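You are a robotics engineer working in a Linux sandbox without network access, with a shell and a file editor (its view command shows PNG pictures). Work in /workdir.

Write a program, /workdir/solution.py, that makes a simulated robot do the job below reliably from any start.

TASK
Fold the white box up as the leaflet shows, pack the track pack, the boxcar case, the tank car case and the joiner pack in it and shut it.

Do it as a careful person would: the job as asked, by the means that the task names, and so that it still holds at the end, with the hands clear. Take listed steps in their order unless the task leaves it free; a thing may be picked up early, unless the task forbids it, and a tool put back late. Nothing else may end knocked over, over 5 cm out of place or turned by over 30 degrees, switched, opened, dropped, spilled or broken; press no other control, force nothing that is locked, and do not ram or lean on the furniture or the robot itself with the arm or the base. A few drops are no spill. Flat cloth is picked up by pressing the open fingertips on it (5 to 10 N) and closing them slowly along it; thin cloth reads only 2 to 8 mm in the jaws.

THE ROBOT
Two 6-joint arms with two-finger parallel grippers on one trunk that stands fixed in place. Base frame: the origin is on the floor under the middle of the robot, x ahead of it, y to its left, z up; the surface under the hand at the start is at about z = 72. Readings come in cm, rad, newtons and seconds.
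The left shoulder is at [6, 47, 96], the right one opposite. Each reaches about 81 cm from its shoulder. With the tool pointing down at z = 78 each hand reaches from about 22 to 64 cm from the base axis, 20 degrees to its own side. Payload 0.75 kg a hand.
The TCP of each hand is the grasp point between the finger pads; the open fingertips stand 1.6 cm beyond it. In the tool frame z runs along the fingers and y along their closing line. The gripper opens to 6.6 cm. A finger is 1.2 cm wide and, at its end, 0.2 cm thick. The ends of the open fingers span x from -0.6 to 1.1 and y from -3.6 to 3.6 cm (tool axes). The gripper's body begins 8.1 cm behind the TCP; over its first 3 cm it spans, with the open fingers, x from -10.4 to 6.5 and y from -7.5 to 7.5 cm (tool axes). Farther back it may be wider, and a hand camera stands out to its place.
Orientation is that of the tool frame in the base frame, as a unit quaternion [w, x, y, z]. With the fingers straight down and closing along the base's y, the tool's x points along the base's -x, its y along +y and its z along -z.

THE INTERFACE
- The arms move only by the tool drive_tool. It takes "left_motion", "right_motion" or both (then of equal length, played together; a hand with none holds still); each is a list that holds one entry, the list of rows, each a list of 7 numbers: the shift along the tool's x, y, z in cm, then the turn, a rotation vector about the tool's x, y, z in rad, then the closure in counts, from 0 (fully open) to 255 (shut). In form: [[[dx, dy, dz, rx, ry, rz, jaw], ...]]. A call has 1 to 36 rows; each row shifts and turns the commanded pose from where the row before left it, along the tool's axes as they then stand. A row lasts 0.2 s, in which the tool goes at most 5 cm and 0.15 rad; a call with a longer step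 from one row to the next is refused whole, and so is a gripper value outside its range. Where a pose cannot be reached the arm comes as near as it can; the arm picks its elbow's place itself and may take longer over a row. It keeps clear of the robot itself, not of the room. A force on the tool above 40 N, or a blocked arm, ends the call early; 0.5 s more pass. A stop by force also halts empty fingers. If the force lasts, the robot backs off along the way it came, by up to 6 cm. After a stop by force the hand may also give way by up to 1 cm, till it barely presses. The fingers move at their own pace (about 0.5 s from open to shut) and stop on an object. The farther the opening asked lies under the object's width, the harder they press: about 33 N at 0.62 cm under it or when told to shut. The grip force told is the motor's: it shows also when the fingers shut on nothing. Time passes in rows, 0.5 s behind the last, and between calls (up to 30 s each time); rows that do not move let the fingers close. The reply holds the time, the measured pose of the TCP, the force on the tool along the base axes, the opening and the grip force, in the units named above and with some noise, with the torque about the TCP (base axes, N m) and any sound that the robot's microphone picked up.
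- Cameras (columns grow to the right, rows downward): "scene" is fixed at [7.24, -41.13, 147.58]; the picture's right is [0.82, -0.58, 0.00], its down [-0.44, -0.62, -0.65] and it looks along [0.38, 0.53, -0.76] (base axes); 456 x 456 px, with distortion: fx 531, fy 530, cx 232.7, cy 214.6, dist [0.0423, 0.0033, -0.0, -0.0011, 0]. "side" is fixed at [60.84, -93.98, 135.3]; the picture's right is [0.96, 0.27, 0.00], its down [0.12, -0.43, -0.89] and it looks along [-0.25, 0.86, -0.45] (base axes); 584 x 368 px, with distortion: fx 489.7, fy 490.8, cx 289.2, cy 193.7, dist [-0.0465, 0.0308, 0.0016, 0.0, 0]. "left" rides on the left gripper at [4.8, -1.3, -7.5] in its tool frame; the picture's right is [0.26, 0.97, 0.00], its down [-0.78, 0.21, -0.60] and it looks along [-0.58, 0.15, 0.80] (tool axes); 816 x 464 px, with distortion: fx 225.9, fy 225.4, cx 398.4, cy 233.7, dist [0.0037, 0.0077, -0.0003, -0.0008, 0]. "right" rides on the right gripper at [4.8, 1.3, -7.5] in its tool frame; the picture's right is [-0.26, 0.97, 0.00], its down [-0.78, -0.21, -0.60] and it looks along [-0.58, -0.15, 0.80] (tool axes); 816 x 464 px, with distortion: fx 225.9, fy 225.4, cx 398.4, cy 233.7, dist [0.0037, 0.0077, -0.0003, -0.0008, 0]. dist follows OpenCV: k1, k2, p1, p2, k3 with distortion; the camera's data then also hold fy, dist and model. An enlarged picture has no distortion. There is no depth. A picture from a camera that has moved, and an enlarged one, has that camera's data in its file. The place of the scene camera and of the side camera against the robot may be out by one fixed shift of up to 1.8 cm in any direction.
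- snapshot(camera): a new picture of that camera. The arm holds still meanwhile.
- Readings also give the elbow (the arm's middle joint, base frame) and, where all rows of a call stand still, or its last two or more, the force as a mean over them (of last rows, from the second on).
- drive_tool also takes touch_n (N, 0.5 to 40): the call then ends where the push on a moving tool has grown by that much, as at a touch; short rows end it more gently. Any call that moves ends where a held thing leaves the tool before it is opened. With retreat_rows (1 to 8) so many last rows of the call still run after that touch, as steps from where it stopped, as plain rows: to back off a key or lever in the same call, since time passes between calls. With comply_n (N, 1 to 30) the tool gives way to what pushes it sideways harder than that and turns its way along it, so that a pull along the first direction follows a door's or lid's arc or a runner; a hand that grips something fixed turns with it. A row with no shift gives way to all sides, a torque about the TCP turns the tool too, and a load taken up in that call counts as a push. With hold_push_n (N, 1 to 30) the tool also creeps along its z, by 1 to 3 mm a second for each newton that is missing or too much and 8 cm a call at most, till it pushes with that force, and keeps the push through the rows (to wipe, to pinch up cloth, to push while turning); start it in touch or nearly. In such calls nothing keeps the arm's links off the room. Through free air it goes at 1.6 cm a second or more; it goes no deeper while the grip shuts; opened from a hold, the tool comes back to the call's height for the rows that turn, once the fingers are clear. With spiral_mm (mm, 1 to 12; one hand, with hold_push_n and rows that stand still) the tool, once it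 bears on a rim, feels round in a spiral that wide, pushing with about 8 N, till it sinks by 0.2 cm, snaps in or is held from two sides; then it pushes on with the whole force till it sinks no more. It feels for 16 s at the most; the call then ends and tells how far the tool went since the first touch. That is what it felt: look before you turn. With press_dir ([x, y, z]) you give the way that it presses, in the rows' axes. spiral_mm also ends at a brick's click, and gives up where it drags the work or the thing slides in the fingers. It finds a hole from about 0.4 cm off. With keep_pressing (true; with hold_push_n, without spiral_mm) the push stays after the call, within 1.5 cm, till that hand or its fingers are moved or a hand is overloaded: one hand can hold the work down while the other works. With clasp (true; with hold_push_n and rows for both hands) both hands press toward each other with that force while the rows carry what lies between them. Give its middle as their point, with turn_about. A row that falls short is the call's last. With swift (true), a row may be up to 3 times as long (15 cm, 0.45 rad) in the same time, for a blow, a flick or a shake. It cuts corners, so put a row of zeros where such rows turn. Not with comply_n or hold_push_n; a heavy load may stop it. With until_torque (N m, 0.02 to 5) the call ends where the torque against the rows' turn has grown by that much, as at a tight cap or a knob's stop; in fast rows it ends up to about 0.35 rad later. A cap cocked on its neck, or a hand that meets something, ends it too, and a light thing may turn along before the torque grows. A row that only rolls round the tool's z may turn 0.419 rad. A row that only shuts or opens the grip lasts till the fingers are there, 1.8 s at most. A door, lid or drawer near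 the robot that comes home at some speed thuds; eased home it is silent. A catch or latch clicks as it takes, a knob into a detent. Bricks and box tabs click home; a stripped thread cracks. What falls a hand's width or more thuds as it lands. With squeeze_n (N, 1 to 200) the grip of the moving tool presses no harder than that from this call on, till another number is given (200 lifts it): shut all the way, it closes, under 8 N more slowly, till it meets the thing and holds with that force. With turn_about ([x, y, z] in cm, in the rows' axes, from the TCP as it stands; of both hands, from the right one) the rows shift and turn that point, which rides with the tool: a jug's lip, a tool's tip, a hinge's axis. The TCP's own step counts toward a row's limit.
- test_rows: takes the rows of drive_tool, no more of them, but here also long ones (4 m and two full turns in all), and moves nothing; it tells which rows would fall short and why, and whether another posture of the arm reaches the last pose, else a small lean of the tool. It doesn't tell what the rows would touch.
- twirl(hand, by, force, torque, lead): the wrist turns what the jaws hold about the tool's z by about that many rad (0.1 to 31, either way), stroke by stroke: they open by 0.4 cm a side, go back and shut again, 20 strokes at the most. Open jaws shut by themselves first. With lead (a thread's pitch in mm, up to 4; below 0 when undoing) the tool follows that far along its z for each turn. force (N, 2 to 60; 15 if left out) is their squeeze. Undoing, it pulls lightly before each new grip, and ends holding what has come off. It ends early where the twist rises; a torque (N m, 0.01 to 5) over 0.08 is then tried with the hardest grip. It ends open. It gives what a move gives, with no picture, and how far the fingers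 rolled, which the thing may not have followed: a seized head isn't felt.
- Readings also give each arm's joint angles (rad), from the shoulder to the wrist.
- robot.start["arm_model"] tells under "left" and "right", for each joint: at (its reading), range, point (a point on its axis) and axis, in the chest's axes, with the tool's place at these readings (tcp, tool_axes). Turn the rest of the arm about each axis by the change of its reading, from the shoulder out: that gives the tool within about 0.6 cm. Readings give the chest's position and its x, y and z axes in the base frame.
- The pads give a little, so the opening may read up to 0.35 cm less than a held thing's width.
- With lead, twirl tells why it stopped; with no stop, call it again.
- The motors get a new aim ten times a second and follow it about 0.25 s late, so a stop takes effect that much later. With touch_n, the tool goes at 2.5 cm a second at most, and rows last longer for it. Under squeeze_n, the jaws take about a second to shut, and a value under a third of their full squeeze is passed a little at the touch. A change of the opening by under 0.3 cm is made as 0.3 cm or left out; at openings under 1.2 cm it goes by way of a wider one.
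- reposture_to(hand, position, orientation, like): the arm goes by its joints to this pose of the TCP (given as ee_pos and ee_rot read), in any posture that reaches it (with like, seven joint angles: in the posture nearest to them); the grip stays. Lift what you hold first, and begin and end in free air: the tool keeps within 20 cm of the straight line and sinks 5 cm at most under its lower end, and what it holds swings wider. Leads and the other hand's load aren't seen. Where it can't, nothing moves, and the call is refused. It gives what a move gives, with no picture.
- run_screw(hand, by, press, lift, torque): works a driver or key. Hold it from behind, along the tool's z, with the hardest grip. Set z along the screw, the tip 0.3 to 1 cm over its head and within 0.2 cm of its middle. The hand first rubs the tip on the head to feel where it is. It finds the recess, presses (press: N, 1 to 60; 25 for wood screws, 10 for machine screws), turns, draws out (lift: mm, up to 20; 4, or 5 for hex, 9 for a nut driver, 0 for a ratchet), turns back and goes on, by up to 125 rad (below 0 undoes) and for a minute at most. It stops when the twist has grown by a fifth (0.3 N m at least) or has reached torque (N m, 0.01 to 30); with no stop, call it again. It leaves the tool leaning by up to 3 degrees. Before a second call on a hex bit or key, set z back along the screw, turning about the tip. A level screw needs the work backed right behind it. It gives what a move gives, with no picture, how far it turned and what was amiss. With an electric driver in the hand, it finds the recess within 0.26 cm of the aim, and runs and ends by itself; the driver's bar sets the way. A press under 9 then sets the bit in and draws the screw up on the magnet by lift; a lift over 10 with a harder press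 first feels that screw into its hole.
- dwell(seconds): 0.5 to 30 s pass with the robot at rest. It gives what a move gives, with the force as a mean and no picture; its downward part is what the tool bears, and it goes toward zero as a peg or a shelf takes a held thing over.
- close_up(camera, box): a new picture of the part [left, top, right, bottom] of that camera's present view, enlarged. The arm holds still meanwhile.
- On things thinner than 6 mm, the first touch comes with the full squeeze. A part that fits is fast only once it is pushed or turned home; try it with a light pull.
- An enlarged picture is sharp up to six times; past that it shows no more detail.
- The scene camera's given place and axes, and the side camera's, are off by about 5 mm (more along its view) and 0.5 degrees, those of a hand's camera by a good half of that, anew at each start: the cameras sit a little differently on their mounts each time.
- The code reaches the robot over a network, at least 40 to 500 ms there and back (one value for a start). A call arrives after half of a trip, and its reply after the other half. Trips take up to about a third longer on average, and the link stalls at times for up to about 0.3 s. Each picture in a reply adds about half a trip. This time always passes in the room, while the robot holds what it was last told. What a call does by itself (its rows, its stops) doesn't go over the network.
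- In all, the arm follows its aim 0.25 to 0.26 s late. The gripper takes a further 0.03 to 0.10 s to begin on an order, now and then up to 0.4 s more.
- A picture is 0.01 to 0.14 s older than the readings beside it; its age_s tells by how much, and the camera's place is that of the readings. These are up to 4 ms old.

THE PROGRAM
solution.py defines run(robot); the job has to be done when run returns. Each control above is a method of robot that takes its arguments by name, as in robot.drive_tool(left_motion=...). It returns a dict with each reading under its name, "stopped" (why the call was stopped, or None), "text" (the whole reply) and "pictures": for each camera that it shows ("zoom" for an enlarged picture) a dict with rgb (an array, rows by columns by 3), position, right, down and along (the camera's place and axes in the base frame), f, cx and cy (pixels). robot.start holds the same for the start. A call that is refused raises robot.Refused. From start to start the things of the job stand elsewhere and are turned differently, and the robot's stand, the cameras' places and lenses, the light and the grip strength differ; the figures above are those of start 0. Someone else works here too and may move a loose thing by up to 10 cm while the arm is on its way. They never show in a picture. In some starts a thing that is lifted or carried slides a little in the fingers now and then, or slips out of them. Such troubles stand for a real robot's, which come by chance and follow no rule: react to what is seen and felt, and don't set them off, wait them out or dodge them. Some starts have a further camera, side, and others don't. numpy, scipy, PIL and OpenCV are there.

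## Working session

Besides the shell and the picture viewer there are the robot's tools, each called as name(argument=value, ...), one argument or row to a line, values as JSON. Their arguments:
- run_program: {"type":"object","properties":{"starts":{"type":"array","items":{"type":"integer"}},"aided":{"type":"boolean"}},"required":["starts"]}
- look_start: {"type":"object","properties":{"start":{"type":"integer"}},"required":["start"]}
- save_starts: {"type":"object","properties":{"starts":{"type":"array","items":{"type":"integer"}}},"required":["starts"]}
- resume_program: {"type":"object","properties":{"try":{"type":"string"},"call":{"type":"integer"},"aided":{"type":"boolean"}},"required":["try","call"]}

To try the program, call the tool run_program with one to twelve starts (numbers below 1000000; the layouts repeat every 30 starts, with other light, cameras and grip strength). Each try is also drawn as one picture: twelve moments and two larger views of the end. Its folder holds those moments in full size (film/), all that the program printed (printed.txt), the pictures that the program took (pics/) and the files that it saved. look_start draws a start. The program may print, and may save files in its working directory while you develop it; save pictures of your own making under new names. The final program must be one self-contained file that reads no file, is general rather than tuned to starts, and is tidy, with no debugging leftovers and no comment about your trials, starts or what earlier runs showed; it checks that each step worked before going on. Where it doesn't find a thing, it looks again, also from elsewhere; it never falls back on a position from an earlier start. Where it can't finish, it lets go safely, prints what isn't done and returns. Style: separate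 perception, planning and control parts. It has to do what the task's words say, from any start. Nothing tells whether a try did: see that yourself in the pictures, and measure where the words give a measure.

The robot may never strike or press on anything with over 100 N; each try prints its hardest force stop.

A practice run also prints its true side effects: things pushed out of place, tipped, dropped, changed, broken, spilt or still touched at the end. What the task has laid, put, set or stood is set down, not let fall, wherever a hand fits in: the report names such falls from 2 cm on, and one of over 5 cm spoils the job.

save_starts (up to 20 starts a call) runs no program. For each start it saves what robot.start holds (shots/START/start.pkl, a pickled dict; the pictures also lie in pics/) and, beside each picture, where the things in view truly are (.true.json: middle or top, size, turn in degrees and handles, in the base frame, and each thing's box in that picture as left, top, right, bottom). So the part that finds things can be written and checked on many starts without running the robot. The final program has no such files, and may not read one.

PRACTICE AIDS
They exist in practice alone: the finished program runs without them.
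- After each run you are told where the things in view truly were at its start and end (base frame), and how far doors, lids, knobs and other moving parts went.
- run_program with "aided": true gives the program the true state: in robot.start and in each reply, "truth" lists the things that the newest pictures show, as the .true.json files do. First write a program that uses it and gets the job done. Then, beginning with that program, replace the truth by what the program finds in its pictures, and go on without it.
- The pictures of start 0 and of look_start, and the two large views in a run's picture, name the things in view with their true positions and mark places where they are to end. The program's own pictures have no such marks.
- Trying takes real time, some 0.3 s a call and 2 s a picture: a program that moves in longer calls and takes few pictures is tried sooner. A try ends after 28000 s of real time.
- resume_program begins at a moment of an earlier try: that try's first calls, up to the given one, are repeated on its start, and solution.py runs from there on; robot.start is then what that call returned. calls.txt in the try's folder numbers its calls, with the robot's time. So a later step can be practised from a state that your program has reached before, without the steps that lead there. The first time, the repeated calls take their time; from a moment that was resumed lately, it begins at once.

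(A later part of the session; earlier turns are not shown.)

```bash
cd /workdir; cat dev/f/e_job.py
```

```text
# ======================================================================================================================
# The job
# ======================================================================================================================


class Bench:
    """Knows where everything is, and gets hands and box to where the steps need them."""

    def __init__(self, robot):
        self.rig = Rig(robot)
        self.left, self.right = self.arms = self.rig.arms
        self.ways = Repertoire(*self.arms)
        self.box = self.room = None
        self.views, self.doubts, self.samples, self.lookouts = [], (), {}, {}
        self.attempt = 0

    def other(self, arm):
        return self.right if arm is self.left else self.left

    def travel(self, arm, goal):
        if arm.adrift and arm.p[2] > 6:
            with contextlib.suppress(Trouble):
                arm.anchor()
        arm.travel(route(self.room, self.box, arm, goal, self.other(arm).hand()))

    def park(self, arm):
        goal = dict(p=np.array([29.0, 47.0 if arm is self.left else -36.0, 25.0]), R=DOWN, w=OPEN)
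        if np.linalg.norm(arm.p - goal['p']) > 3:
            self.travel(arm, goal)

    def looks(self, arm, goals):
        views = []
        for goal in goals:
            self.travel(arm, goal)
            views.append(arm.look())
        return views

    def first_looks(self):
        views, shift = [], np.array([-3.0, 4.0, 1.0]) * (0, 1, -1)[self.attempt % 3]
        for arm in self.arms:
            arm.anchor()
        for x, ys, spins in ((36, (30, -20), (0, 0)), (40, (25, -22), (-90, 90)), (40, (42, -5), (70, -70))):
            goals = {arm: dict(q=arm.solve(np.array([x, y, 24.0]) + shift, turn(Z, spin) @ DOWN), w=OPEN)
                     for arm, y, spin in zip(self.arms, ys, spins)}
            self.rig.play(goals, STILL, STILL, step=4, swing=0.13)
            views += [arm.look() for arm in self.arms]
        self.samples = dict(zip(self.arms, views))
        return views

    def survey(self):
        """Finds the flat blank, and calibrates both arms on it. Then maps what stands around it."""
        eyes = [arm.eye for arm in self.arms]
        for eye in eyes:
            eye.learn(0 * eye.values)
        views = self.first_looks()
        box, matches = find_blank(views)
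        matches = [edges for edges in matches if edges.convincing()]
        if len(matches) < 2:
            raise Trouble('the flat box is not to be seen')
        self.box = calibrate(box, matches, eyes, (8, 3, 1, 1))
        self.map_room(views)
        for arm in self.arms:
            self.park(self.other(arm))
            for goal in self.lookouts[arm].varied(self.box, self.samples[arm], 8):
                views += self.looks(arm, [goal])
                matches += [edges for edges in [align(self.box, views[-1])] if edges.convincing()]
                self.box = calibrate(self.box, matches, eyes, (3, 1))
        for reach in (3, 2):
            matches = [Edges(self.box, view).match(reach) for view in views]
            self.box = calibrate(self.box, matches, eyes, (0.7,))
        if any(sum(edges.convincing() for edges in matches if edges.view.eye is eye) < 7 for eye in eyes):
            raise Trouble('the views of the flat box do not agree')
        self.map_room(views)
        self.views = views[-2:]

    def map_room(self, views):
        for arm in self.arms:
            balance(arm.eye, self.box, views)
            arm.p, arm.R = arm.kin.forward(arm.q)
        board = BOARD.find(views, 0.0)
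        self.room = Room(*find_table(views, self.box, board), find_leaflet(views, self.box))
        self.room.slabs['board'] = board
        for name in PACKS:
            self.spot(name, views)
        self.lookouts = {arm: Lookouts(arm, self.room) for arm in self.arms}

    def spot(self, name, views, near=None):
        """Notes where the views show the board or a pack, if they show it clearly."""
        board, floor = self.room.slabs['board'], Slab((18.2, 16.9, FLOOR), place=self.box.place)
        slab = find_pack(name, views, (board, floor), near) if name in PACKS else BOARD.find(views, 0.0, board.place)
        if slab.clearness > 0.3:
            self.room.slabs[name] = slab
        return slab.clearness > 0.3

    def seek(self, names, views=()):
        """Finds things in the views, or else looks where they were last seen, then further and further around."""
        slabs, middle = self.room.slabs, (self.box.place + 42 * X) / 2
        for looked, spread in enumerate((3, 12, 24, 24, 0)):
            if not (names := [name for name in names if not (views and self.spot(name, views))]):
                return
            if not spread:
                raise Trouble(f'the {names[0]} is not to be seen')
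            places = [slabs[name].place if name in slabs and looked < 2 else middle for name in names]
            cells = around(2 * Z, (spread, spread, 0), (spread / 2, spread / 2, 1))
            points = np.concatenate([cells + place * [1, 1, 0] for place in places])
            arm = self.left if (points[:, 1].mean() > 8) != (looked == 3) else self.right
            self.park(self.other(arm))
            goals = self.lookouts[arm].over(points, self.box, self.samples[arm], self.other(arm).hand(), 2 + looked)
            views = self.looks(arm, goals)

    def expect(self, angles, *doubts):
        """Notes the angles that a move should leave, and the creases (dicts of name to range) to look at after it."""
        self.box, self.doubts = self.box.but(angles), doubts

    def observe(self, arm):
        """Looks at the box till its place and the creases in doubt are known."""
        names, views, spots = [name for ranges in self.doubts for name in ranges], [], []
        for looked in range(3):
            goals = self.lookouts[arm].telling(self.box, names, self.samples[arm], self.other(arm).hand(), spots)
            views, spots = views + self.looks(arm, goals), spots + [goal['p'] for goal in goals]
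            for wide in False, True:
                box = track(self.box, views, self.doubts, wide)
                evidence = Evidence(box, views)
                lenient = looked == 2 and self.attempt >= 2
                known = not any(map(evidence.denies, names)) if lenient else all(map(evidence.confirms, names))
                if known and evidence.share() > 0.6 - 0.05 * looked:
                    self.box, self.views, self.doubts = box, views, ()
                    return
        raise Trouble('the box does not look as expected')

    def approach(self, arm, goal):
        """Goes to a pose above the work, and makes sure that the box is still where it was seen."""
        self.travel(arm, goal)
        seen = self.box
        if likeness(seen, arm.look()) > 0.37:
            return
        self.observe(arm)
        if np.abs((self.box.place - seen.place) * [1, 1, 0.3]).max() > 0.6:
            raise Trouble('the box is no longer where it was')
        self.travel(arm, goal)

    def arrange(self, *needs, wishes=(), near=None):
        """Moves the box, if need be, to where each list of ways has an easy one. Gives the best of the first list."""
        for moves in range(4):
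            choosy = self.attempt >= 2 and not moves
            if near is None and not choosy and self.room.standing(needs, self.box) > FAIR / (1 + 2 * moves):
                break
            place = self.room.site(self.box, needs, self.ways.movers(self.box), wishes, near, 0.1 if choosy else 0.4)
            if np.allclose(place, self.box.place):
                break
            self.shift(place)
            near = None
        return self.room.choose(needs[0], self.box)

    def shift(self, place):
        start, ends = self.box, np.array([self.box.place, place])
        way = max(self.ways.movers(start), key=lambda way: self.room.fitness(way, start, ends).min())
        path = [start.moved(ends[0] + (ends[1] - ends[0]) * t) for t in steps(0, 1, 0.25)]
        gap = min(self.room.slabs['board'].outside(border(box)).min() for box in [start, *path])
        self.park(self.other(way.arm))
        if isinstance(way, Drag):
            self.drag(way, path)
        else:
            self.pinch(way)
            self.box = path[-1]
            way.arm.go(*[way.pose(box, 3.4) for box in path], STILL, STILL, step=1.5, swing=0.06)
            way.arm.settle()
            way.arm.let_go(4.5)
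        self.observe(way.arm)
        if gap < 1:
            self.seek(['board'], self.views if gap > 0.2 else ())
            self.seek(self.room.unpacked())

    def abut(self, way):
        """Brings the fingertips up to the board's edge."""
        self.travel(way.arm, way.pose(-1, 6))
        way.arm.go(way.pose(-1, 0.8), STILL)
        way.arm.settle()
        way.arm.go(way.pose(-0.8), way.pose(-0.2), STILL, step=0.5)
        way.arm.settle()

    def drag(self, way, path):
        """Drags the flat blank. If the board lies on it, the other hand stops the board from coming along."""
        arm, other, board = way.arm, self.other(way.arm), self.room.slabs['board']
        covered = border(self.box)[board.outside(border(self.box)) < 0.2]
        self.approach(arm, way.pose(self.box, 6))
        if len(covered):
            stop = self.room.push(self.ways.pushes(other, board, 0), self.box.origin - path[-1].origin, covered.mean(0))
            self.abut(stop)
        arm.land(way.pose(self.box), 18 if len(covered) else 12)
        self.box = path[-1]
        arm.go(*map(way.pose, path), STILL, step=1.2)
        arm.settle(1)
        arm.go(dict(p=arm.pose()[0], F=0 * Z), dict(p=arm.pose()[0] + 2 * Z))
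        if len(covered):
            other.go(stop.pose(-1), stop.pose(-1, 6))
            self.park(other)

    def pinch(self, way):
        arm = way.arm
        self.approach(arm, dict(backed(way.pose(self.box), 4.2), w=3.0))
        arm.settle()
        arm.go(way.pose(self.box), step=1)
        arm.go(dict(w=0), STILL, squeeze_n=200)

    def withdraw(self):
        """Opens the jaws a little and draws both hands back from whatever they are at."""
        for arm in self.arms:
            for distance in (7, 4, 2):
                with contextlib.suppress(Trouble):
                    if arm.p[2] < 20:
                        arm.let_go(distance, min(OPEN, max(arm.width, 1) + 1))
                    break

    def look_afresh(self):
        """After trouble: hands off, and nothing is taken for granted about the box's place and its loose flaps."""
        self.withdraw()
        if self.views:
            self.doubts = [ranges if len(ranges) > 1 else {name: FLAPS[name] for name in ranges}
                           for ranges in self.doubts]
            self.park(self.right)
            self.observe(self.left)


class Creasing(Bench):
    """Bends up the flaps whose creases lie on the table."""

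    GAP = 0.55

    @staticmethod
    def springback(angle):
        """Where a crease comes to rest after it was bent this far."""
        return max(0.0, 0.58 * (angle - 12))

    @staticmethod
    def stance(way):
        """How far the outer fingertip stands beyond the flat flap's edge, and the tool's roll."""
        p, R = way.arm.pose()
        return way.out @ (p - way.crease) + way.arm.width / 2 - way.length, np.degrees(np.arcsin(R[:, 2] @ way.out))

    def catch(self, way, lean=-1.3):
        """Stands the open jaws astride a flat flap and closes them on its edge; gives the roll that they end at."""
        arm, p = way.arm, way.crease + way.out * (way.length + self.GAP - OPEN / 2)
        arm.go(dict(p=p + 0.8 * Z, R=way.tool(-3), w=OPEN), STILL, STILL)
        arm.settle()
        for landing in range(3):
            arm.go(dict(p=p, F=-12 * Z), step=0.5)
            gap = self.stance(way)[0]
            if abs(gap - self.GAP) < 0.25 or landing == 2:
                break
            p = p + way.out * (self.GAP - gap)
            arm.go(dict(F=0 * Z), dict(p=p + 0.5 * Z), STILL)
        arm.go(dict(R=way.tool(lean)), STILL)
        arm.bear(22, 28)
        roll, error = lean, lean - self.stance(way)[1]
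        if abs(error) > 0.25:
            roll += 1.3 * error
            arm.go(dict(R=way.tool(roll)), STILL)
        sweep = [dict(R=way.tool(roll + 0.3 * k), p=p - way.out * gap / 2 * min(1, k / 4)) for k in range(1, 7)]
        arm.go(*[goal for move in [dict(w=way.length - 0.4), *sweep] for goal in (move, STILL)], squeeze_n=6)
        return roll + 1.8

    def lift_edge(self, way):
        """Raises a flat flap by the friction on its edge, to leave it a little bent. Tells if the edge held."""
        arm, roll = way.arm, self.catch(way)
        w = arm.width
        inside, held = w / 2 - way.out @ (arm.p - way.crease), w > way.length + 0.05
        for top, squeeze in (2.5, 6), (5, 9), (8, 11), (13, 12), (20, 12):
            if held:
                arm.go(*[way.pose(inside, t, w) for t in steps(roll, top, 1.5)], squeeze_n=squeeze)
                arm.bear(14, 31)
                roll, held = top, arm.width > way.length - 0.2
        w = max(arm.width, way.length)
        arm.go(dict(F=0.7 * arm.F), *[way.pose(inside, t, w) for t in steps(roll, min(roll, 7), 5)],
               *way.release(inside, min(roll, 6), w + 0.5))
        return roll > 13

    def rock(self, way, rest, limit, hold, gap):
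        """Rolls the hand over its inner fingertip, which bends a flap on; from half way up, shuts it to `limit`."""
        arm, length = way.arm, way.length
        inside, start = min(OPEN - gap - length * cosd(rest), length - 0.45), min(2.0, rest - 5)
        height = length * sind(rest - start) - inside * sind(start)

        def lead(roll):
            """The flap's angle against the line between the fingertips."""
            sine = min(1, (height + inside * sind(roll)) / length, sind(rest + (90 - rest) * roll / 46))
            return np.degrees(np.arcsin(sine))

        def span(roll):
            return inside * cosd(roll) + length * cosd(lead(roll))

        def gripping(roll):
            return dict(way.pose(inside, roll, span(roll)), w=span(roll) - np.interp(lead(roll), [45, 65], [0.9, 0.1]))

        tilt = max([10] + [roll for roll in range(10, 47) if roll + lead(roll) <= limit])
        top = tilt + lead(tilt)
        for z in length * sind(rest) + 0.6, 0.6:
            arm.go(dict(way.pose(inside, start, OPEN, z), w=OPEN), STILL, STILL, step=1.5)
            arm.settle(tolerance=0.12)
        arm.go(dict(way.pose(inside, start, OPEN), F=-14 * Z), step=0.5)
        arm.bear(18, 26)
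        arm.go(dict(gripping(start), w=span(start)), gripping(start), STILL, STILL, squeeze_n=9)
        arm.go(*map(gripping, steps(start, tilt, 3.5)))
        if hold and rest > 45:
            narrowest = inside * (cosd(tilt) - sind(tilt) * np.tan(np.radians(limit - 90 - tilt)))
            folds = [dict(way.pose(inside, tilt, w), w=w) for w in steps(span(tilt), max(0.3, narrowest), 0.35)]
            arm.bear(10, 28)
            arm.go(*folds, STILL, STILL, squeeze_n=200)
< truncated lines 310-429 >
...30, 105)})
        self.right.let_go(9)
        self.left.let_go(5)
        self.park(self.right)
        self.observe(self.left)
        if not self.latched():
            raise Trouble('the front wall did not latch')


class Packing(Bench):
    """Raises the back wall, and lays the packs side by side into the open box."""

    def __init__(self, robot):
        super().__init__(robot)
        self.tries, self.spots = collections.Counter(), {name: spot[:2] for name, spot in PLAN.items()}
        self.home = None

    def displacement(self):
        """How far the board is from where it was at first, counting a turn by the way that its ends go."""
        *shift, spin = self.room.slabs['board'].place - self.home
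        return np.hypot(*shift) + 0.15 * abs((spin + 90) % 180 - 90)

    def make_room(self):
        """Pushes the board a little away, if the right hand could hardly reach over it to shut the lid."""
        board, arm = self.room.slabs['board'], self.left
        self.home = board.place if self.home is None else self.home
        distance = 3.7 - self.displacement()
        if self.attempt > 2 or distance < 1.5 or self.room.ample(self.ways.loading(), self.box.but(UPRIGHT)):
            return
        way = self.room.push(self.ways.pushes(arm, board, distance + 1.2), -Y, board.place * [1, 1, 0] - 2 * X)
        self.park(self.right)
        self.abut(way)
        arm.go(dict(F=-4 * Z))
        for depth in steps(0, way.distance, 0.8):
            arm.go(way.pose(depth), STILL, step=0.5)
            arm.bear(1, 8)
            if way.depth() > distance - 0.4:
                break
        back = way.depth() - 0.7
        arm.go(way.pose(back), dict(F=0 * Z), way.pose(back, 6))
        self.observe(arm)
        self.seek(['board'])
        self.seek(PACKS)
        if self.displacement() < 2:
            raise Trouble('the board did not give way')

    def berth(self, *needs, near=None):
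        """Moves the empty box, if need be, to where it can be packed and shut, and these needs are met too."""
        wishes = [list(filter(Stow.fits, self.grasps(name))) for name in PACKS if name in self.room.slabs]
        return self.arrange(*needs, *self.ways.loading(), wishes=wishes, near=near)

    def is_raised(self):
        """Whether the lid stands steeply enough not to weigh the empty box over."""
        return self.box['back wall'] + self.box['lid'] > 41 - 2 * self.attempt

    def raise_back(self):
        """Bends the back wall up, and the lid a little. The wall stays half open for the packing."""
        if self.is_raised():
            return
        scoops, (left, right) = self.ways.scoops(), self.arms
        way = self.arrange(scoops) if self.attempt else self.berth(scoops, near=self.box.place)
        self.park(left)
        self.approach(right, dict(way.clamp(self.box, z=7.5), w=2.5))
        box = self.box
        right.settle()
        right.go(way.clamp(box), step=1)
        right.settle()
        right.go(dict(w=0), STILL, squeeze_n=200)
        self.travel(left, way.behind(box))
        left.settle()
        right.go(way.clamp(box, way.PITCH), STILL, STILL, swing=0.05)
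        left.go(dict(p=box.at(0, 26.5, 4.5)), step=1.5)
        self.expect({'back wall': 37, 'lid': 8}, {'back wall': (0, 70), 'lid': (-5, 35)})
        self.rig.play(*[{left: way.push(box, wall, 0), right: way.clamp(box, way.PITCH * share)}
                        for wall, share in ((20, 1), (30, 1), (40, 0.5), (50, 0))], step=1.5)
        rise = [way.push(box, min(90, angle), max(0, angle - 90)) for angle in steps(50, 115, 5)]
        left.go(*rise, step=1.5)
        self.rig.wait(10)
        left.go(*rise[::-1], *[way.push(box, wall, 0) for wall in steps(55, 20, 5)], way.behind(box), step=1.5)
        right.let_go(6)
        self.park(right)
        self.observe(left)
        if not self.is_raised():
            raise Trouble('the back wall does not stay up')

    def grasps(self, name):
        """Of the ways to stow a pack that can take it from where it lies, the easiest one for each grasp."""
        ways, room = self.ways.stows(name, self.room.slabs[name], self.spots[name]), self.room.holding(self.box)
        for way in ways:
            way.limit = room.access(way)[0]
            if way.pack.base == FLOOR:
                way.limit = min(way.limit, 3 * room.finger_room(way, self.box))
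        ways.sort(key=lambda way: way.limit)
        return list({(way.arm, way.spin, way.lean, way.flip): way for way in ways if way.limit > 0.05}.values())

    def puts(self, name):
        """The ways in which a pack is easy to set down in the box, wherever it lies."""
        ways = self.ways.puts(name, self.room.slabs[name], self.spots[name])
        for way in ways:
            way.limit = self.room.fitness(way, self.box)
        return [way for way in ways if way.limit > 0]

    def sight(self, way):
        """Takes a pack's place from the hand that is about to take it."""
        before = way.pack.place
        if not self.spot(way.name, [way.arm.look()], before):
            raise Trouble(f'the {way.name} is no longer where it was')
        way.pack = self.room.slabs[way.name]
        if np.abs((way.pack.place - before) * [1, 1, 0.15]).max() > 1.5:
            raise Trouble(f'the {way.name} has moved')

    def pick_up(self, way):
        arm = way.arm
        self.park(self.other(arm))
        self.travel(arm, way.take(6))
        self.sight(way)
        arm.go(way.take(2.7), STILL, step=1.2)
        arm.settle()
        self.sight(way)
        arm.go(way.take(2.4), way.take(0.3), STILL, step=1.2)
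        arm.settle()
        arm.go(way.take(), dict(w=0), STILL, STILL, squeeze_n=22)

    @staticmethod
    def holds(way):
        return np.abs(way.arm.width + 0.15 - way.pack.size).min() < 0.5

    def bring(self, way, put):
        """Carries the pack in the jaws up, across and down to a little above where it is to go."""
        arm, goal = way.arm, dict(lifted(put, way.CARRY), w=0)

        def go(*goals):
            if not self.holds(way):
                raise Trouble(f'the {way.name} is not in the jaws')
            arm.go(*goals, STILL, step=2.5)

        go(dict(p=np.r_[arm.p[:2], way.CARRY + 1]))
        go(*route(self.room, self.box, arm, goal, self.other(arm).hand(), way.load()))
        go(dict(p=put['p'] + 7 * Z))
        arm.settle()

    @staticmethod
    def set_down(arm, put):
        arm.go(dict(p=put['p'] + 0.6 * Z), STILL, step=1.2)
        arm.settle()
        arm.go(dict(p=put['p'] - 0.1 * Z), STILL, step=0.4)
        arm.go(*[dict(w=arm.width + play) for play in (0, 0.35, 0.7)], STILL)
        arm.go(dict(p=put['p'] - 3 * put['R'][:, 2]), dict(p=put['p'] - 3 * put['R'][:, 2] + 6 * Z), STILL, step=2)

    def carry(self, way, end):
        """Takes a pack and sets it down to lie as `end`. After any trouble on the way, it is put back."""
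        arm, put = way.arm, way.put(self.box) if end.base == FLOOR else way.take(0, end)
        self.pick_up(way)
        try:
            arm.go(dict(p=arm.p + 1.5 * Z), STILL)
            self.bring(way, put)
            self.set_down(arm, put)
        except Trouble:
            if arm.w == 0 and self.holds(way):
                self.bring(way, way.take())
                self.set_down(arm, way.take())
            raise
        self.room.slabs[way.name] = end

    def stow(self, way):
        self.carry(way, way.laid(self.box))
        view = way.arm.look()
        self.observe(way.arm)
        self.views.append(view)

    def options(self, name):
        """The ways to get on with a pack, straight into the box or first to a better place: kind, rating and deed."""
        grasps = self.grasps(name)
        ratings = {way: self.room.fitness(way, self.box) * (1 - way.winding(self.box) / 15)
                   for way in grasps if way.fits()}
        if ratings:
            way = max(ratings, key=ratings.get)
            yield 'stow', ratings[way], functools.partial(self.stow, way)
        if grasps and self.room.slabs[name].base != FLOOR and (puts := self.puts(name)):
            rating, *move = self.room.holding(self.box).relaying(grasps, puts)
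            yield 'relay', 0.55 * rating, functools.partial(self.carry, *move)

    def advance(self, names):
        """Gets on with the first of these packs that has a fair option, or else with the best. Tells if it could."""
        merit, choice = 0, None
        for name in names:
            for kind, rating, deed in self.options(name):
                if (rating := rating * 0.75 ** self.tries[name, kind]) > merit:
                    merit, choice = rating, (name, kind, deed)
                if merit > 0.65:
                    break
            if merit > 0.2:
                break
        if choice:
            self.tries[choice[:2]] += 1
            choice[2]()
        return bool(choice)

    def correct(self):
        """Lays a pack anew that is in the way of the lid or of the packs still to come. Tells if there was one."""
        packed = self.room.packed()
        cramped = layout(packed, self.box)[1] < 0.5
        for name in sorted(packed, key=lambda name: -stray(name, packed[name], self.box)):
            amiss = leeway(*footprint(packed[name], self.box)) < -0.1
            if (amiss or cramped and stray(name, packed[name], self.box) > 0.8) and self.tries[name, 'stow'] < 4:
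                self.spots = layout({other: pack for other, pack in packed.items() if other != name}, self.box)[0]
                if self.advance([name]):
                    return True
        return False

    def fill(self):
        """Stows pack after pack, till all of them are seen to lie in the box, at a place where it can be shut."""
        if not self.room.packed():
            self.berth()
        for _ in range(20):
            self.seek(list(self.room.packed()), self.views)
            self.seek(self.room.unpacked())
            if self.correct():
                continue
            self.spots, gap = layout(self.room.packed(), self.box)
            if not self.spots:
                seen = self.box
                self.arrange(self.ways.shuts())
                if self.box is seen:
                    return
            elif gap < 0:
                raise Trouble('there is no room left in the box')
            elif not self.advance(list(self.spots)):
                raise Trouble('no hand can reach the packs')
        raise Trouble('the packs do not get into place')


class Shutting(Bench):
    """Shuts the lid, with its wings and its tuck flap inside."""

    def lower_lid(self, way, box):
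        left = self.left
        self.travel(left, way.behind(box))
        walls = [min(20, box['back wall'] - 12), *steps(20, 90, 5)]
        left.go(*[way.push(box, wall, 0) for wall in walls], STILL, step=1.5)
        left.go(*[way.push(box, 90, lid) for lid in steps(0, 48, 4)], STILL, step=1.5)
        left.go(*[way.push(box, 90, lid) for lid in steps(48, 74, 4)], STILL, step=1)
        left.go(way.astride(box, -8, 0), STILL, step=0.8)
        left.go(way.astride(box, -8, 6.55), STILL, step=0.4)
        left.go(way.astride(box, -20, 6.55), way.astride(box, -30, 6.55), swing=0.05)
        left.go(way.hinge(box), STILL, STILL, step=0.4)
        left.settle()

    def tuck_in(self, way, box):
        left, right = self.arms
        touch = way.vee(box, 23, box['lid flap'])
        right.go(way.stop(box, -13, 5.5), way.stop(box, -14, 12.5), backed(touch, 4), backed(touch, 2), STILL, STILL)
        right.settle()
        right.go(touch, STILL, step=0.5)
        for gape, tuck in (23, 72), (23, 90), (22, 110), (16, 110), (11.5, 106):
            right.go(way.vee(box, gape, tuck), STILL, STILL, step=0.3)
            right.settle()
        right.go(way.press(box, 20, 4.6), way.press(box, 15, 6.5), STILL, step=0.5, swing=0.06)
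        right.go(way.press(box, 15, 6.5, 2.2), dict(F=-5 * Z), STILL, STILL, step=0.4)
        self.rig.wait(10)
        left.go(dict(p=left.p - 5 * left.R[:, 2]), step=0.7)
        right.go(dict(F=0 * Z), dict(p=right.p + 3 * Z), step=0.4)

    def is_shut(self):
        return self.box['back wall'] + self.box['lid'] > 177

    def shut(self):
        if self.is_shut():
            return
        ways = self.ways.shuts()
        way = self.room.choose(ways, self.box) if self.room.best(ways, self.box) > 0.1 else self.arrange(ways)
        self.park(self.left)
        self.approach(self.right, way.stop(self.box, -12.5, 7.5))
        box = self.box
        self.right.go(way.stop(box, -10.5, 4.5), STILL)
        self.right.settle()
        self.right.go(way.stop(box), step=0.7)
        self.right.settle()
        self.expect({'back wall': 60, 'lid': 40}, {'back wall': (30, 90), 'lid': (5, 100)})
        self.lower_lid(way, box)
        self.tuck_in(way, box)
        self.expect({'back wall': 88, 'lid': 93}, *self.doubts)
        self.park(self.right)
        self.observe(self.left)
        if not self.is_shut():
            raise Trouble('the lid does not stay shut')


class Job(Folding, Packing, Shutting):
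    def agenda(self):
        flap = functools.partial(functools.partial, self.raise_flap)
        return {'find the box': self.survey,
                'make room': self.make_room,
                'raise the right side wall': flap('right side', 83, 152, 10, ['left side']),
                'raise the left side wall': flap('left side', 83, 152, 10),
                'fold the ears in': self.fold_ears,
                'latch the front wall': self.fold_front,
                'fold the right wing': flap('right lid wing', 92, 165, 8, ['left lid wing', 'lid flap']),
                'fold the left wing': flap('left lid wing', 92, 165, 8, ['lid flap']),
                'fold the tuck flap': flap('lid flap', 42, 104),
                'raise the back wall': self.raise_back,
                'pack the box': self.fill,
                'shut the lid': self.shut}

    def achieve(self, name, step):
        """Tries a step till it has worked, with a fresh look after any trouble. Tells if it has."""
        for attempt in range(9):
            self.attempt = attempt
            try:
                if attempt:
                    self.look_afresh()
                step()
                return True
            except (Trouble, ValueError) as trouble:
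                print(f'Trying to {name}: {trouble}')
        return False

    def work(self):
        """Does the steps in their order and clears the hands. Gives the names of the steps that are left undone."""
        agenda = self.agenda()
        undone = list(itertools.dropwhile(lambda name: self.achieve(name, agenda[name]), agenda))
        self.withdraw()
        for arm in self.arms if self.views else ():
            with contextlib.suppress(Trouble):
                self.park(arm)
        return undone


def run(robot):
    undone = Job(robot).work()
    print('Not done: ' + ', '.join(undone) if undone else 'The box is folded, packed and shut.')
```

```bash
cd /workdir; ls runs/068_start119; wc runs/068_start119/diag.txt; cut -c1-220 runs/068_start119/diag.txt | head -150
```

```text
calls.txt
diag.txt
film
film.png
log.pkl
pics
printed.txt
solution.py
  196  3029 15609 runs/068_start119/diag.txt
#0 t0 == find the box 
#57 t223 survey [42.77 32.6   0.08] [42.8 32.2  0. ] edge 21.8 wall 84.5 [68.27 30.5   1.5 ] {'boar': [42.4, -6.3, -42.5], 'trac': [39.8, -3.9, 49.9], 'boxc': [50.1, -13.4, 50.6], 'tank': [44.9, -8.7, 45.0], 'join': [34.
#57 t223 == make room 
#58 t245 abut left 270 -0.75 0 1 [42.04  4.48  0.2 ]
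#79 t294 obs 0 l 2 cpu1  x 42.8(+0.0) y 32.6(-0.1) yaw 0.1(-0.0)  
#84 t310 spot board  2 0.67 0.0  [ 40.9  -9.1 -36. ] err [  0.4  -0.3 -89.1] z [72.0, 72.6] tilt 0
#88 t320 spot track  2 0.75 0.6  [38.2 -6.8 54.5] err [ 0.4 -0.1 -0.6] z [72.6, 74.4] tilt 0
#88 t320 spot boxca  2 0.90 0.6  [ 49.5 -15.3  56. ] err [ 0.5 -0.2 -0.1] z [72.6, 74.7] tilt 0
#88 t320 spot tank   2 0.80 0.6  [ 43.8 -11.1  49.2] err [ 0.4 -0.2  0.1] z [72.6, 74.7] tilt 0
#88 t320 spot joine  2 1.00 0.6  [32.6 -2.8 46.7] err [ 0.4 -0.4 -0.4] z [72.6, 74.6] tilt 0
#88 t320 == raise the right side wall 
#88 t320 shift [42.81 32.53  0.04] [40.   26.    0.04]
#102 t354 obs 1 l 2 cpu1  x 40.9(-0.0) y 27.7(-0.0) yaw -0.9(+0.2)  
#117 t390 lift rs l 3 1 True
#121 t404 obs 2 l 2 cpu1  x 40.9(+0.0) y 27.7(-0.1) yaw -0.9(+0.2) rs 5.9(+0.3)  
#139 t453 obs 3 l 2 cpu1  x 40.2(-0.1) y 27.8(+0.0) yaw -1.9(+1.1) rs 22.8(-0.4)  
#157 t506 obs 4 l 2 cpu1  x 39.1(-0.0) y 28.1(-0.0) yaw -1.9(+0.9) rs 30.6(-1.8)  
#175 t558 obs 5 l 2 cpu1  x 38.4(-0.0) y 28.2(+0.0) yaw -1.9(+0.6) rs 40.3(-1.9)  
#191 t604 obs 6 l 2 cpu1  x 38.5(-0.0) y 28.2(+0.0) yaw -1.9(+0.3) rs 55.6(-1.3)  
#213 t668 obs 7 l 2 cpu2  x 38.5(+0.0) y 28.1(-0.0) yaw -2.9(+1.0) rs 87.4(-0.7) rfe -26.9(+0.4) rbe -26.9(-0.1)  
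#213 t668 == raise the left side wall 
#227 t702 lift ls l 0 1 True
#231 t712 obs 8 l 2 cpu1  x 39.2(+0.1) y 28.0(-0.1) yaw -1.9(+0.2) ls 8.3(+5.1)  
#247 t750 obs 9 l 2 cpu1  x 40.0(+0.0) y 27.9(-0.1) yaw -0.9(+0.0) ls 28.1(+3.6)  
#263 t788 obs 10 l 2 cpu1  x 40.2(+0.0) y 27.8(-0.1) yaw -0.9(+0.0) ls 50.7(+2.4)  
#284 t838 obs 11 l 2 cpu2  x 40.7(+0.0) y 27.6(-0.0) yaw -1.9(+0.9) ls 88.4(-1.1) lfe -22.5(+0.2) lbe -22.5(-0.2)  
#284 t838 == fold the ears in 
#306 t913 obs 12 l 2 cpu1  x 41.5(-0.0) y 27.8(-0.0) yaw -3.9(+0.9) rfe 90.4(+0.6)  
#328 t985 obs 13 l 2 cpu1  x 41.6(-0.0) y 28.1(+0.0) yaw -2.9(+0.1) rbe 91.9(+0.7)  
#328 t985 shift [41.56 28.11 -2.83] [ 42.   24.5 -25. ]
#343 t1034 obs 14 l 2 cpu1  x 42.1(+0.0) y 24.5(-0.0) yaw -25.9(+0.2)  
#364 t1101 obs 15 l 2 cpu2  x 42.2(+0.1) y 24.5(-0.0) yaw -26.9(+0.9) lfe 91.9(+0.3)  
#384 t1161 obs 16 l 2 cpu2  x 42.6(+0.1) y 25.1(-0.2) yaw -26.9(+0.9) lbe 90.8(-1.8)  
#384 t1161 == latch the front wall 
#384 t1161 shift [ 42.68  24.93 -26.05] [34. 28.  0.]
#399 t1209 obs 17 l 2 cpu1  x 34.0(-0.0) y 28.4(-0.1) yaw 0.1(+0.4)  
#430 t1274 latch 2
#438 t1299 obs 18 l 2 cpu1  x 33.3(+0.1) y 16.4(-0.1) yaw 7.1(+0.2) fw 89.5(-0.9)  
#438 t1299 == fold the right wing 
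#438 t1299 shift [33.44 16.29  7.27] [ 34.  26. -40.]
#453 t1346 obs 19 l 2 cpu1  x 34.0(-0.1) y 26.3(-0.0) yaw -40.9(+0.3)  
#471 t1385 lift rlw l -3 -1 False
#484 t1411 lift rlw l -3 -1 True
#488 t1421 obs 20 l 2 cpu1  x 33.7(-0.1) y 26.5(-0.1) yaw -40.9(+0.6) rlw 11.5(-0.7)  
#504 t1459 obs 21 l 2 cpu1  x 32.5(-0.2) y 27.1(-0.1) yaw -40.9(+0.2) rlw 30.7(-0.8)  
#518 t1498 obs 22 l 2 cpu1  x 32.5(-0.1) y 27.0(-0.1) yaw -40.9(+0.3) rlw 52.8(-0.7)  
#536 t1545 obs 23 l 2 cpu1  x 32.5(-0.1) y 27.0(-0.2) yaw -40.9(+0.4) rlw 100.2(+0.6)  
#536 t1545 == fold the left wing 
#551 t1576 lift llw l 0 1 True
#556 t1584 obs 24 l 2 cpu1  x 32.6(+0.0) y 26.9(-0.1) yaw -40.9(+0.2) llw 10.6(-2.5)  
#571 t1619 obs 25 l 2 cpu1  x 32.8(+0.1) y 26.5(-0.2) yaw -41.9(+0.2) llw 29.8(+0.2)  
#586 t1654 obs 26 l 2 cpu1  x 32.9(+0.0) y 26.4(-0.2) yaw -41.9(+0.2) llw 50.5(+0.3)  
#602 t1696 obs 27 l 2 cpu1  x 33.3(-0.0) y 26.1(-0.1) yaw -42.9(+1.1) llw 95.7(+0.5)  
#602 t1696 == fold the tuck flap 
#617 t1730 lift lf l 0 1 True
#622 t1740 obs 28 l 2 cpu1  x 33.3(-0.1) y 26.1(-0.1) yaw -42.9(+0.9) lf 10.4(-0.3)  
#637 t1780 obs 29 l 2 cpu2  x 32.8(-0.2) y 25.6(-0.1) yaw -41.9(+0.2) lf 29.9(-3.0)  
#653 t1818 obs 30 l 2 cpu1  x 32.3(-0.1) y 25.7(-0.2) yaw -42.9(+0.5) lf 49.0(-0.2)  
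#653 t1818 == raise the back wall 
#653 t1818 shift [ 32.16  25.52 -42.41] [31.5 14.5  5. ]
#666 t1865 obs 31 l 2 cpu1  x 31.4(+0.1) y 14.9(-0.3) yaw 4.1(+0.9)  
#666 t1865 spot board UNSEEN 2 0.67 0.0  [ 40.9  -9.1 -36. ] err [  0.4  -0.3 -89.1] z [72.0, 72.6] tilt 0
#671 t1880 spot board  2 0.74 0.0  [ 41.   -9.1 -36.3] err [  0.5  -0.3 -89.4] z [72.0, 72.6] tilt 0
#675 t1888 spot track  2 0.99 0.6  [38.2 -6.9 55.8] err [ 0.4 -0.2  0.8] z [72.6, 74.4] tilt 0
#675 t1888 spot boxca  2 1.00 0.6  [ 49.5 -15.3  56.5] err [ 0.4 -0.2  0.4] z [72.6, 74.7] tilt 0
#675 t1888 spot tank   2 1.00 0.6  [ 43.8 -11.   49.3] err [ 0.3 -0.1  0.3] z [72.6, 74.7] tilt 0
#675 t1888 spot joine  2 1.00 0.6  [32.6 -2.8 46.9] err [ 0.4 -0.4 -0.2] z [72.6, 74.6] tilt 0
#700 t1973 obs 32 l 2 cpu2  x 31.2(+0.1) y 15.1(-0.2) yaw 4.1(+0.5) bw 38.4(-1.2) l 8.2(+1.2)  
#700 t1973 == pack the box 
#700 t1973 shift [31.31 14.88  4.57] [31.5 14.5  7.5]
#715 t2016 obs 33 l 2 cpu1  x 31.4(+0.1) y 14.9(-0.2) yaw 7.1(+0.5)  
#715 t2016 spot board UNSEEN 2 0.74 0.0  [ 41.   -9.1 -36.3] err [  0.5  -0.3 -89.4] z [72.0, 72.6] tilt 0
#721 t2036 spot board  2 0.74 0.0  [ 41.   -9.1 -36.3] err [  0.5  -0.3 -89.4] z [72.0, 72.6] tilt 0
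#725 t2043 spot track  2 0.99 0.6  [38.2 -7.  55. ] err [ 0.3 -0.3 -0.1] z [72.6, 74.4] tilt 0
#725 t2043 spot boxca  2 0.98 0.6  [ 49.4 -15.3  56.8] err [ 0.4 -0.2  0.7] z [72.6, 74.7] tilt 0
#725 t2043 spot tank   2 1.00 0.6  [ 43.8 -11.1  49.1] err [ 0.4 -0.2 -0. ] z [72.6, 74.7] tilt 0
#725 t2043 spot joine  2 1.00 0.6  [32.6 -2.8 47.4] err [ 0.4 -0.3  0.3] z [72.6, 74.6] tilt 0
#729 t2050 spot track  2 0.97 0.6  [38.2 -6.9 55.5] err [ 0.3 -0.2  0.4] z [72.6, 74.4] tilt 0
#729 t2050 spot boxca  2 1.00 0.6  [ 49.5 -15.2  57. ] err [ 0.4 -0.1  0.9] z [72.6, 74.7] tilt 0
#729 t2050 spot tank   2 1.00 0.6  [ 43.8 -11.   49.2] err [ 0.3 -0.1  0.1] z [72.6, 74.7] tilt 0
#729 t2050 spot joine  2 1.00 0.6  [32.6 -2.7 47.1] err [ 0.4 -0.3  0. ] z [72.6, 74.6] tilt 0
#729 t2050 RELAY track pack right 15 0 1.6 [ 32.5 -16.5 -34.5] 0.0
#731 t2059 spot track  1 0.98 0.6  [37.9 -7.  54.5] err [ 0.1 -0.3 -0.6] z [72.6, 74.4] tilt 0
#735 t2064 spot track  1 1.00 0.6  [38.  -6.9 55.2] err [ 0.2 -0.2  0.1] z [72.6, 74.4] tilt 0
#756 t2106 spot track  2 1.00 0  [ 32.5 -16.5 -34.8] err [ 0.5 -0.3  0.1] z [72.0, 73.8] tilt 0
#756 t2106 spot boxca  2 1.00 0.6  [ 49.5 -15.2  56.5] err [ 0.4 -0.1  0.4] z [72.6, 74.7] tilt 0
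#756 t2106 spot tank   2 0.99 0.6  [ 43.8 -11.1  49.2] err [ 0.4 -0.2  0.1] z [72.6, 74.7] tilt 0
#756 t2106 spot joine  2 1.00 0.6  [32.5 -2.8 47.3] err [ 0.3 -0.4  0.2] z [72.6, 74.6] tilt 0
#756 t2106 carry track pack right 30 0 2.2 1.6 [-5.  0.]
#758 t2113 spot track  1 1.00 0  [ 32.5 -16.4 -34.5] err [ 0.5 -0.3  0.4] z [72.0, 73.8] tilt 0
#762 t2117 spot track  1 1.00 0  [ 32.4 -16.3 -35. ] err [ 0.5 -0.2 -0.1] z [72.0, 73.8] tilt 0
#784 t2159 obs 34 r 2 cpu0  x 30.9(+0.2) y 14.8(-0.3) yaw 6.1(+0.1)  
#784 t2159 spot track  3 0.93 0.16  [-4.5  0.4] err [ 0.2 -0.3  0.4] z [72.2, 74.0] tilt 0
#788 t2167 spot boxca  2 1.00 0.6  [ 49.5 -15.2  56.5] err [ 0.5 -0.1  0.4] z [72.6, 74.7] tilt 0
#788 t2167 spot tank   2 1.00 0.6  [ 43.8 -11.   49.1] err [ 0.4 -0.1  0. ] z [72.6, 74.7] tilt 0
#788 t2167 spot joine  2 1.00 0.6  [32.6 -2.8 47.3] err [ 0.4 -0.4  0.2] z [72.6, 74.6] tilt 0
#788 t2167 carry boxcar case right 30 0 1.3 1.3 [ 0.33 -2.3 ]
#790 t2174 spot boxca  1 0.89 0.6  [ 49.4 -15.1  55.8] err [ 0.3  0.  -0.2] z [72.6, 74.7] tilt 0
#794 t2178 spot boxca  1 1.00 0.6  [ 49.3 -15.2  56.4] err [ 0.3 -0.1  0.3] z [72.6, 74.7] tilt 0
#816 t2221 obs 35 r 2 cpu4  x 30.6(+0.1) y 14.2(-0.2) yaw 5.1(+0.6)  
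#816 t2221 spot track  3 0.99 0.16  [-4.6  0.4] err [ 0.  -0.2  0.8] z [72.2, 74.0] tilt 0
#816 t2221 spot boxca  3 1.00 0.16  [ 0.5 -2.4] err [ 0.  -0.2  0.6] z [72.2, 74.3] tilt 0
#820 t2236 spot tank   2 0.89 0.6  [ 43.8 -11.1  49. ] err [ 0.3 -0.2 -0. ] z [72.6, 74.7] tilt 0
#820 t2236 spot joine  2 1.00 0.6  [32.6 -2.8 46.8] err [ 0.4 -0.4 -0.3] z [72.6, 74.6] tilt 0
#820 t2236 RELAY tank car case right -15 0 2.3 [ 41.5   -7.5  -63.47] 0.6
#822 t2248 spot tank   1 0.95 0.6  [ 43.5 -11.   49.7] err [ 0.1 -0.2  0.7] z [72.6, 74.7] tilt 0
#826 t2252 spot tank   1 0.99 0.6  [ 43.5 -11.   48.6] err [ 0.1 -0.1 -0.4] z [72.6, 74.7] tilt 0
#840 t2279 spot track  3 0.99 0.16  [-4.6  0.4] err [ 0.  -0.2  0.8] z [72.2, 74.0] tilt 0
#840 t2279 spot boxca  3 1.00 0.16  [ 0.5 -2.4] err [ 0.  -0.2  0.6] z [72.2, 74.3] tilt 0
#844 t2289 spot tank   2 1.00 0.6  [ 41.7  -7.4 -62.7] err [ 0.3 -0.2  2.3] z [72.6, 74.7] tilt 0
#844 t2289 spot joine  2 1.00 0.6  [32.6 -2.7 47.1] err [ 0.4 -0.3  0.1] z [72.6, 74.6] tilt 0
#844 t2289 carry tank car case left -30 0 1.6 1.4 [ 5.35 -2.38]
#848 t2309 spot tank   1 0.93 0.6  [ 41.6  -7.  -64.7] err [0.2 0.2 0.3] z [72.6, 74.7] tilt 0
#852 t2314 spot tank   1 1.00 0.6  [ 41.5  -6.8 -64. ] err [0.1 0.4 0.9] z [72.6, 74.7] tilt 0
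#873 t2358 obs 36 l 2 cpu1  x 32.2(+0.1) y 14.2(-0.1) yaw 5.1(+0.2)  
#873 t2358 spot track  3 0.93 0.16  [-5.   0.4] err [ 0.1 -0.2  0.9] z [72.2, 74.0] tilt 0
#873 t2358 spot boxca  3 1.00 0.16  [-1.1 -2.7] err [ 0.2 -0.1  0.4] z [72.2, 74.3] tilt 0
#873 t2358 spot tank   3 1.00 0.16  [ 3.9 -2.9] err [ 0.2 -0.1  0.9] z [72.2, 74.3] tilt 0
#878 t2374 spot joine  2 1.00 0.6  [32.6 -2.7 47.1] err [ 0.3 -0.3  0. ] z [72.6, 74.6] tilt 0
#878 t2374 carry joiner pack left 15 0 2.0 2.0 [2.4 4.5]
#882 t2396 spot joine  1 1.00 0.6  [32.4 -2.5 47.4] err [ 0.2 -0.1  0.3] z [72.6, 74.6] tilt 0
#886 t2400 spot joine  1 1.00 0.6  [32.4 -2.5 47. ] err [ 0.1 -0.  -0.1] z [72.6, 74.6] tilt 0
#907 t2436 obs 37 l 2 cpu1  x 32.2(+0.1) y 14.2(-0.2) yaw 5.1(+0.3)  
#907 t2436 spot track  3 0.94 0.16  [-5.   0.5] err [ 0.1 -0.2  1.4] z [72.2, 74.0] tilt 0
#907 t2436 spot boxca  3 1.00 0.16  [-1.1 -2.6] err [ 0.2 -0.2 -1.1] z [72.2, 74.3] tilt 0
#907 t2436 spot tank   3 0.99 0.16  [ 3.9 -2.9] err [ 0.2 -0.2 -0.4] z [72.2, 74.3] tilt 0
#907 t2436 spot joine  3 1.00 0.16  [2.8 4.7] err [ 0.2 -0.2 -1.6] z [72.2, 74.2] tilt 0
#907 t2436 == shut the lid 
#919 t2473 TROUBLE Trouble('stopped in row 6 (left hand): the force on the tool passed its limit at 62 N (the readings are from after the stop); the commanded pose is now the measured one') ['shut:2448', 'lower_lid:2408'
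#919 t2473 afresh
#930 t2501 obs 38 l 2 cpu3  x 32.1(+0.1) y 15.2(-0.2) yaw 5.1(+0.2) bw 9.9(-2.3) l 5.6(+2.3)  
#930 t2501 == shut the lid 1
#930 t2501 shift [32.2  15.02  5.33] [31.5 14.5  7.5]
#933 likeness 0.40
#945 t2539 obs 39 l 2 cpu1  x 31.3(+0.1) y 14.7(-0.2) yaw 6.1(+0.8)  
#945 t2539 spot board  2 0.51 0.0  [ 41.   -8.9 -36.3] err [  0.5  -0.1 -89.4] z [72.0, 72.6] tilt 0
#957 t2573 TROUBLE Trouble('stopped in row 5 (left hand): the force on the tool passed its limit at 40 N (the readings are from after the stop); the commanded pose is now the measured one') ['shut:2448', 'lower_lid:2408'
#957 t2573 afresh
#967 t2601 obs 40 l 2 cpu3  x 31.2(+0.2) y 15.6(-0.2) yaw 7.1(+0.1) bw 10.0(-3.3) l 5.7(+4.4)  
#967 t2601 == shut the lid 2
#967 t2601 shift [31.36 15.38  7.18] [31.5 14.5  7.5]
#969 likeness 0.22
#973 t2625 obs 41 l 2 cpu1  x 31.2(+0.1) y 15.6(-0.2) yaw 7.1(+0.3)  
#975 t2636 app looked again
#987 t2658 obs 42 l 2 cpu0  x 31.4(+0.1) y 14.6(-0.1) yaw 6.1(+1.0)  
#987 t2658 spot board  2 0.50 0.0  [ 41.   -8.9 -36.3] err [  0.4  -0.1 -89.4] z [72.0, 72.6] tilt 0
#999 t2692 TROUBLE Trouble('stopped in row 6 (left hand): the force on the tool passed its limit at 40 N (the readings are from after the stop); the commanded pose is now the measured one') ['shut:2448', 'lower_lid:2408'
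#999 t2692 afresh
#1009 t2719 obs 43 l 2 cpu5 BAD x 31.4(+0.0) y 15.7(-0.2) yaw 7.1(+0.4) bw 10.0(-8.0) l 5.7(+11.3)  
#1009 t2719 == shut the lid 3
```

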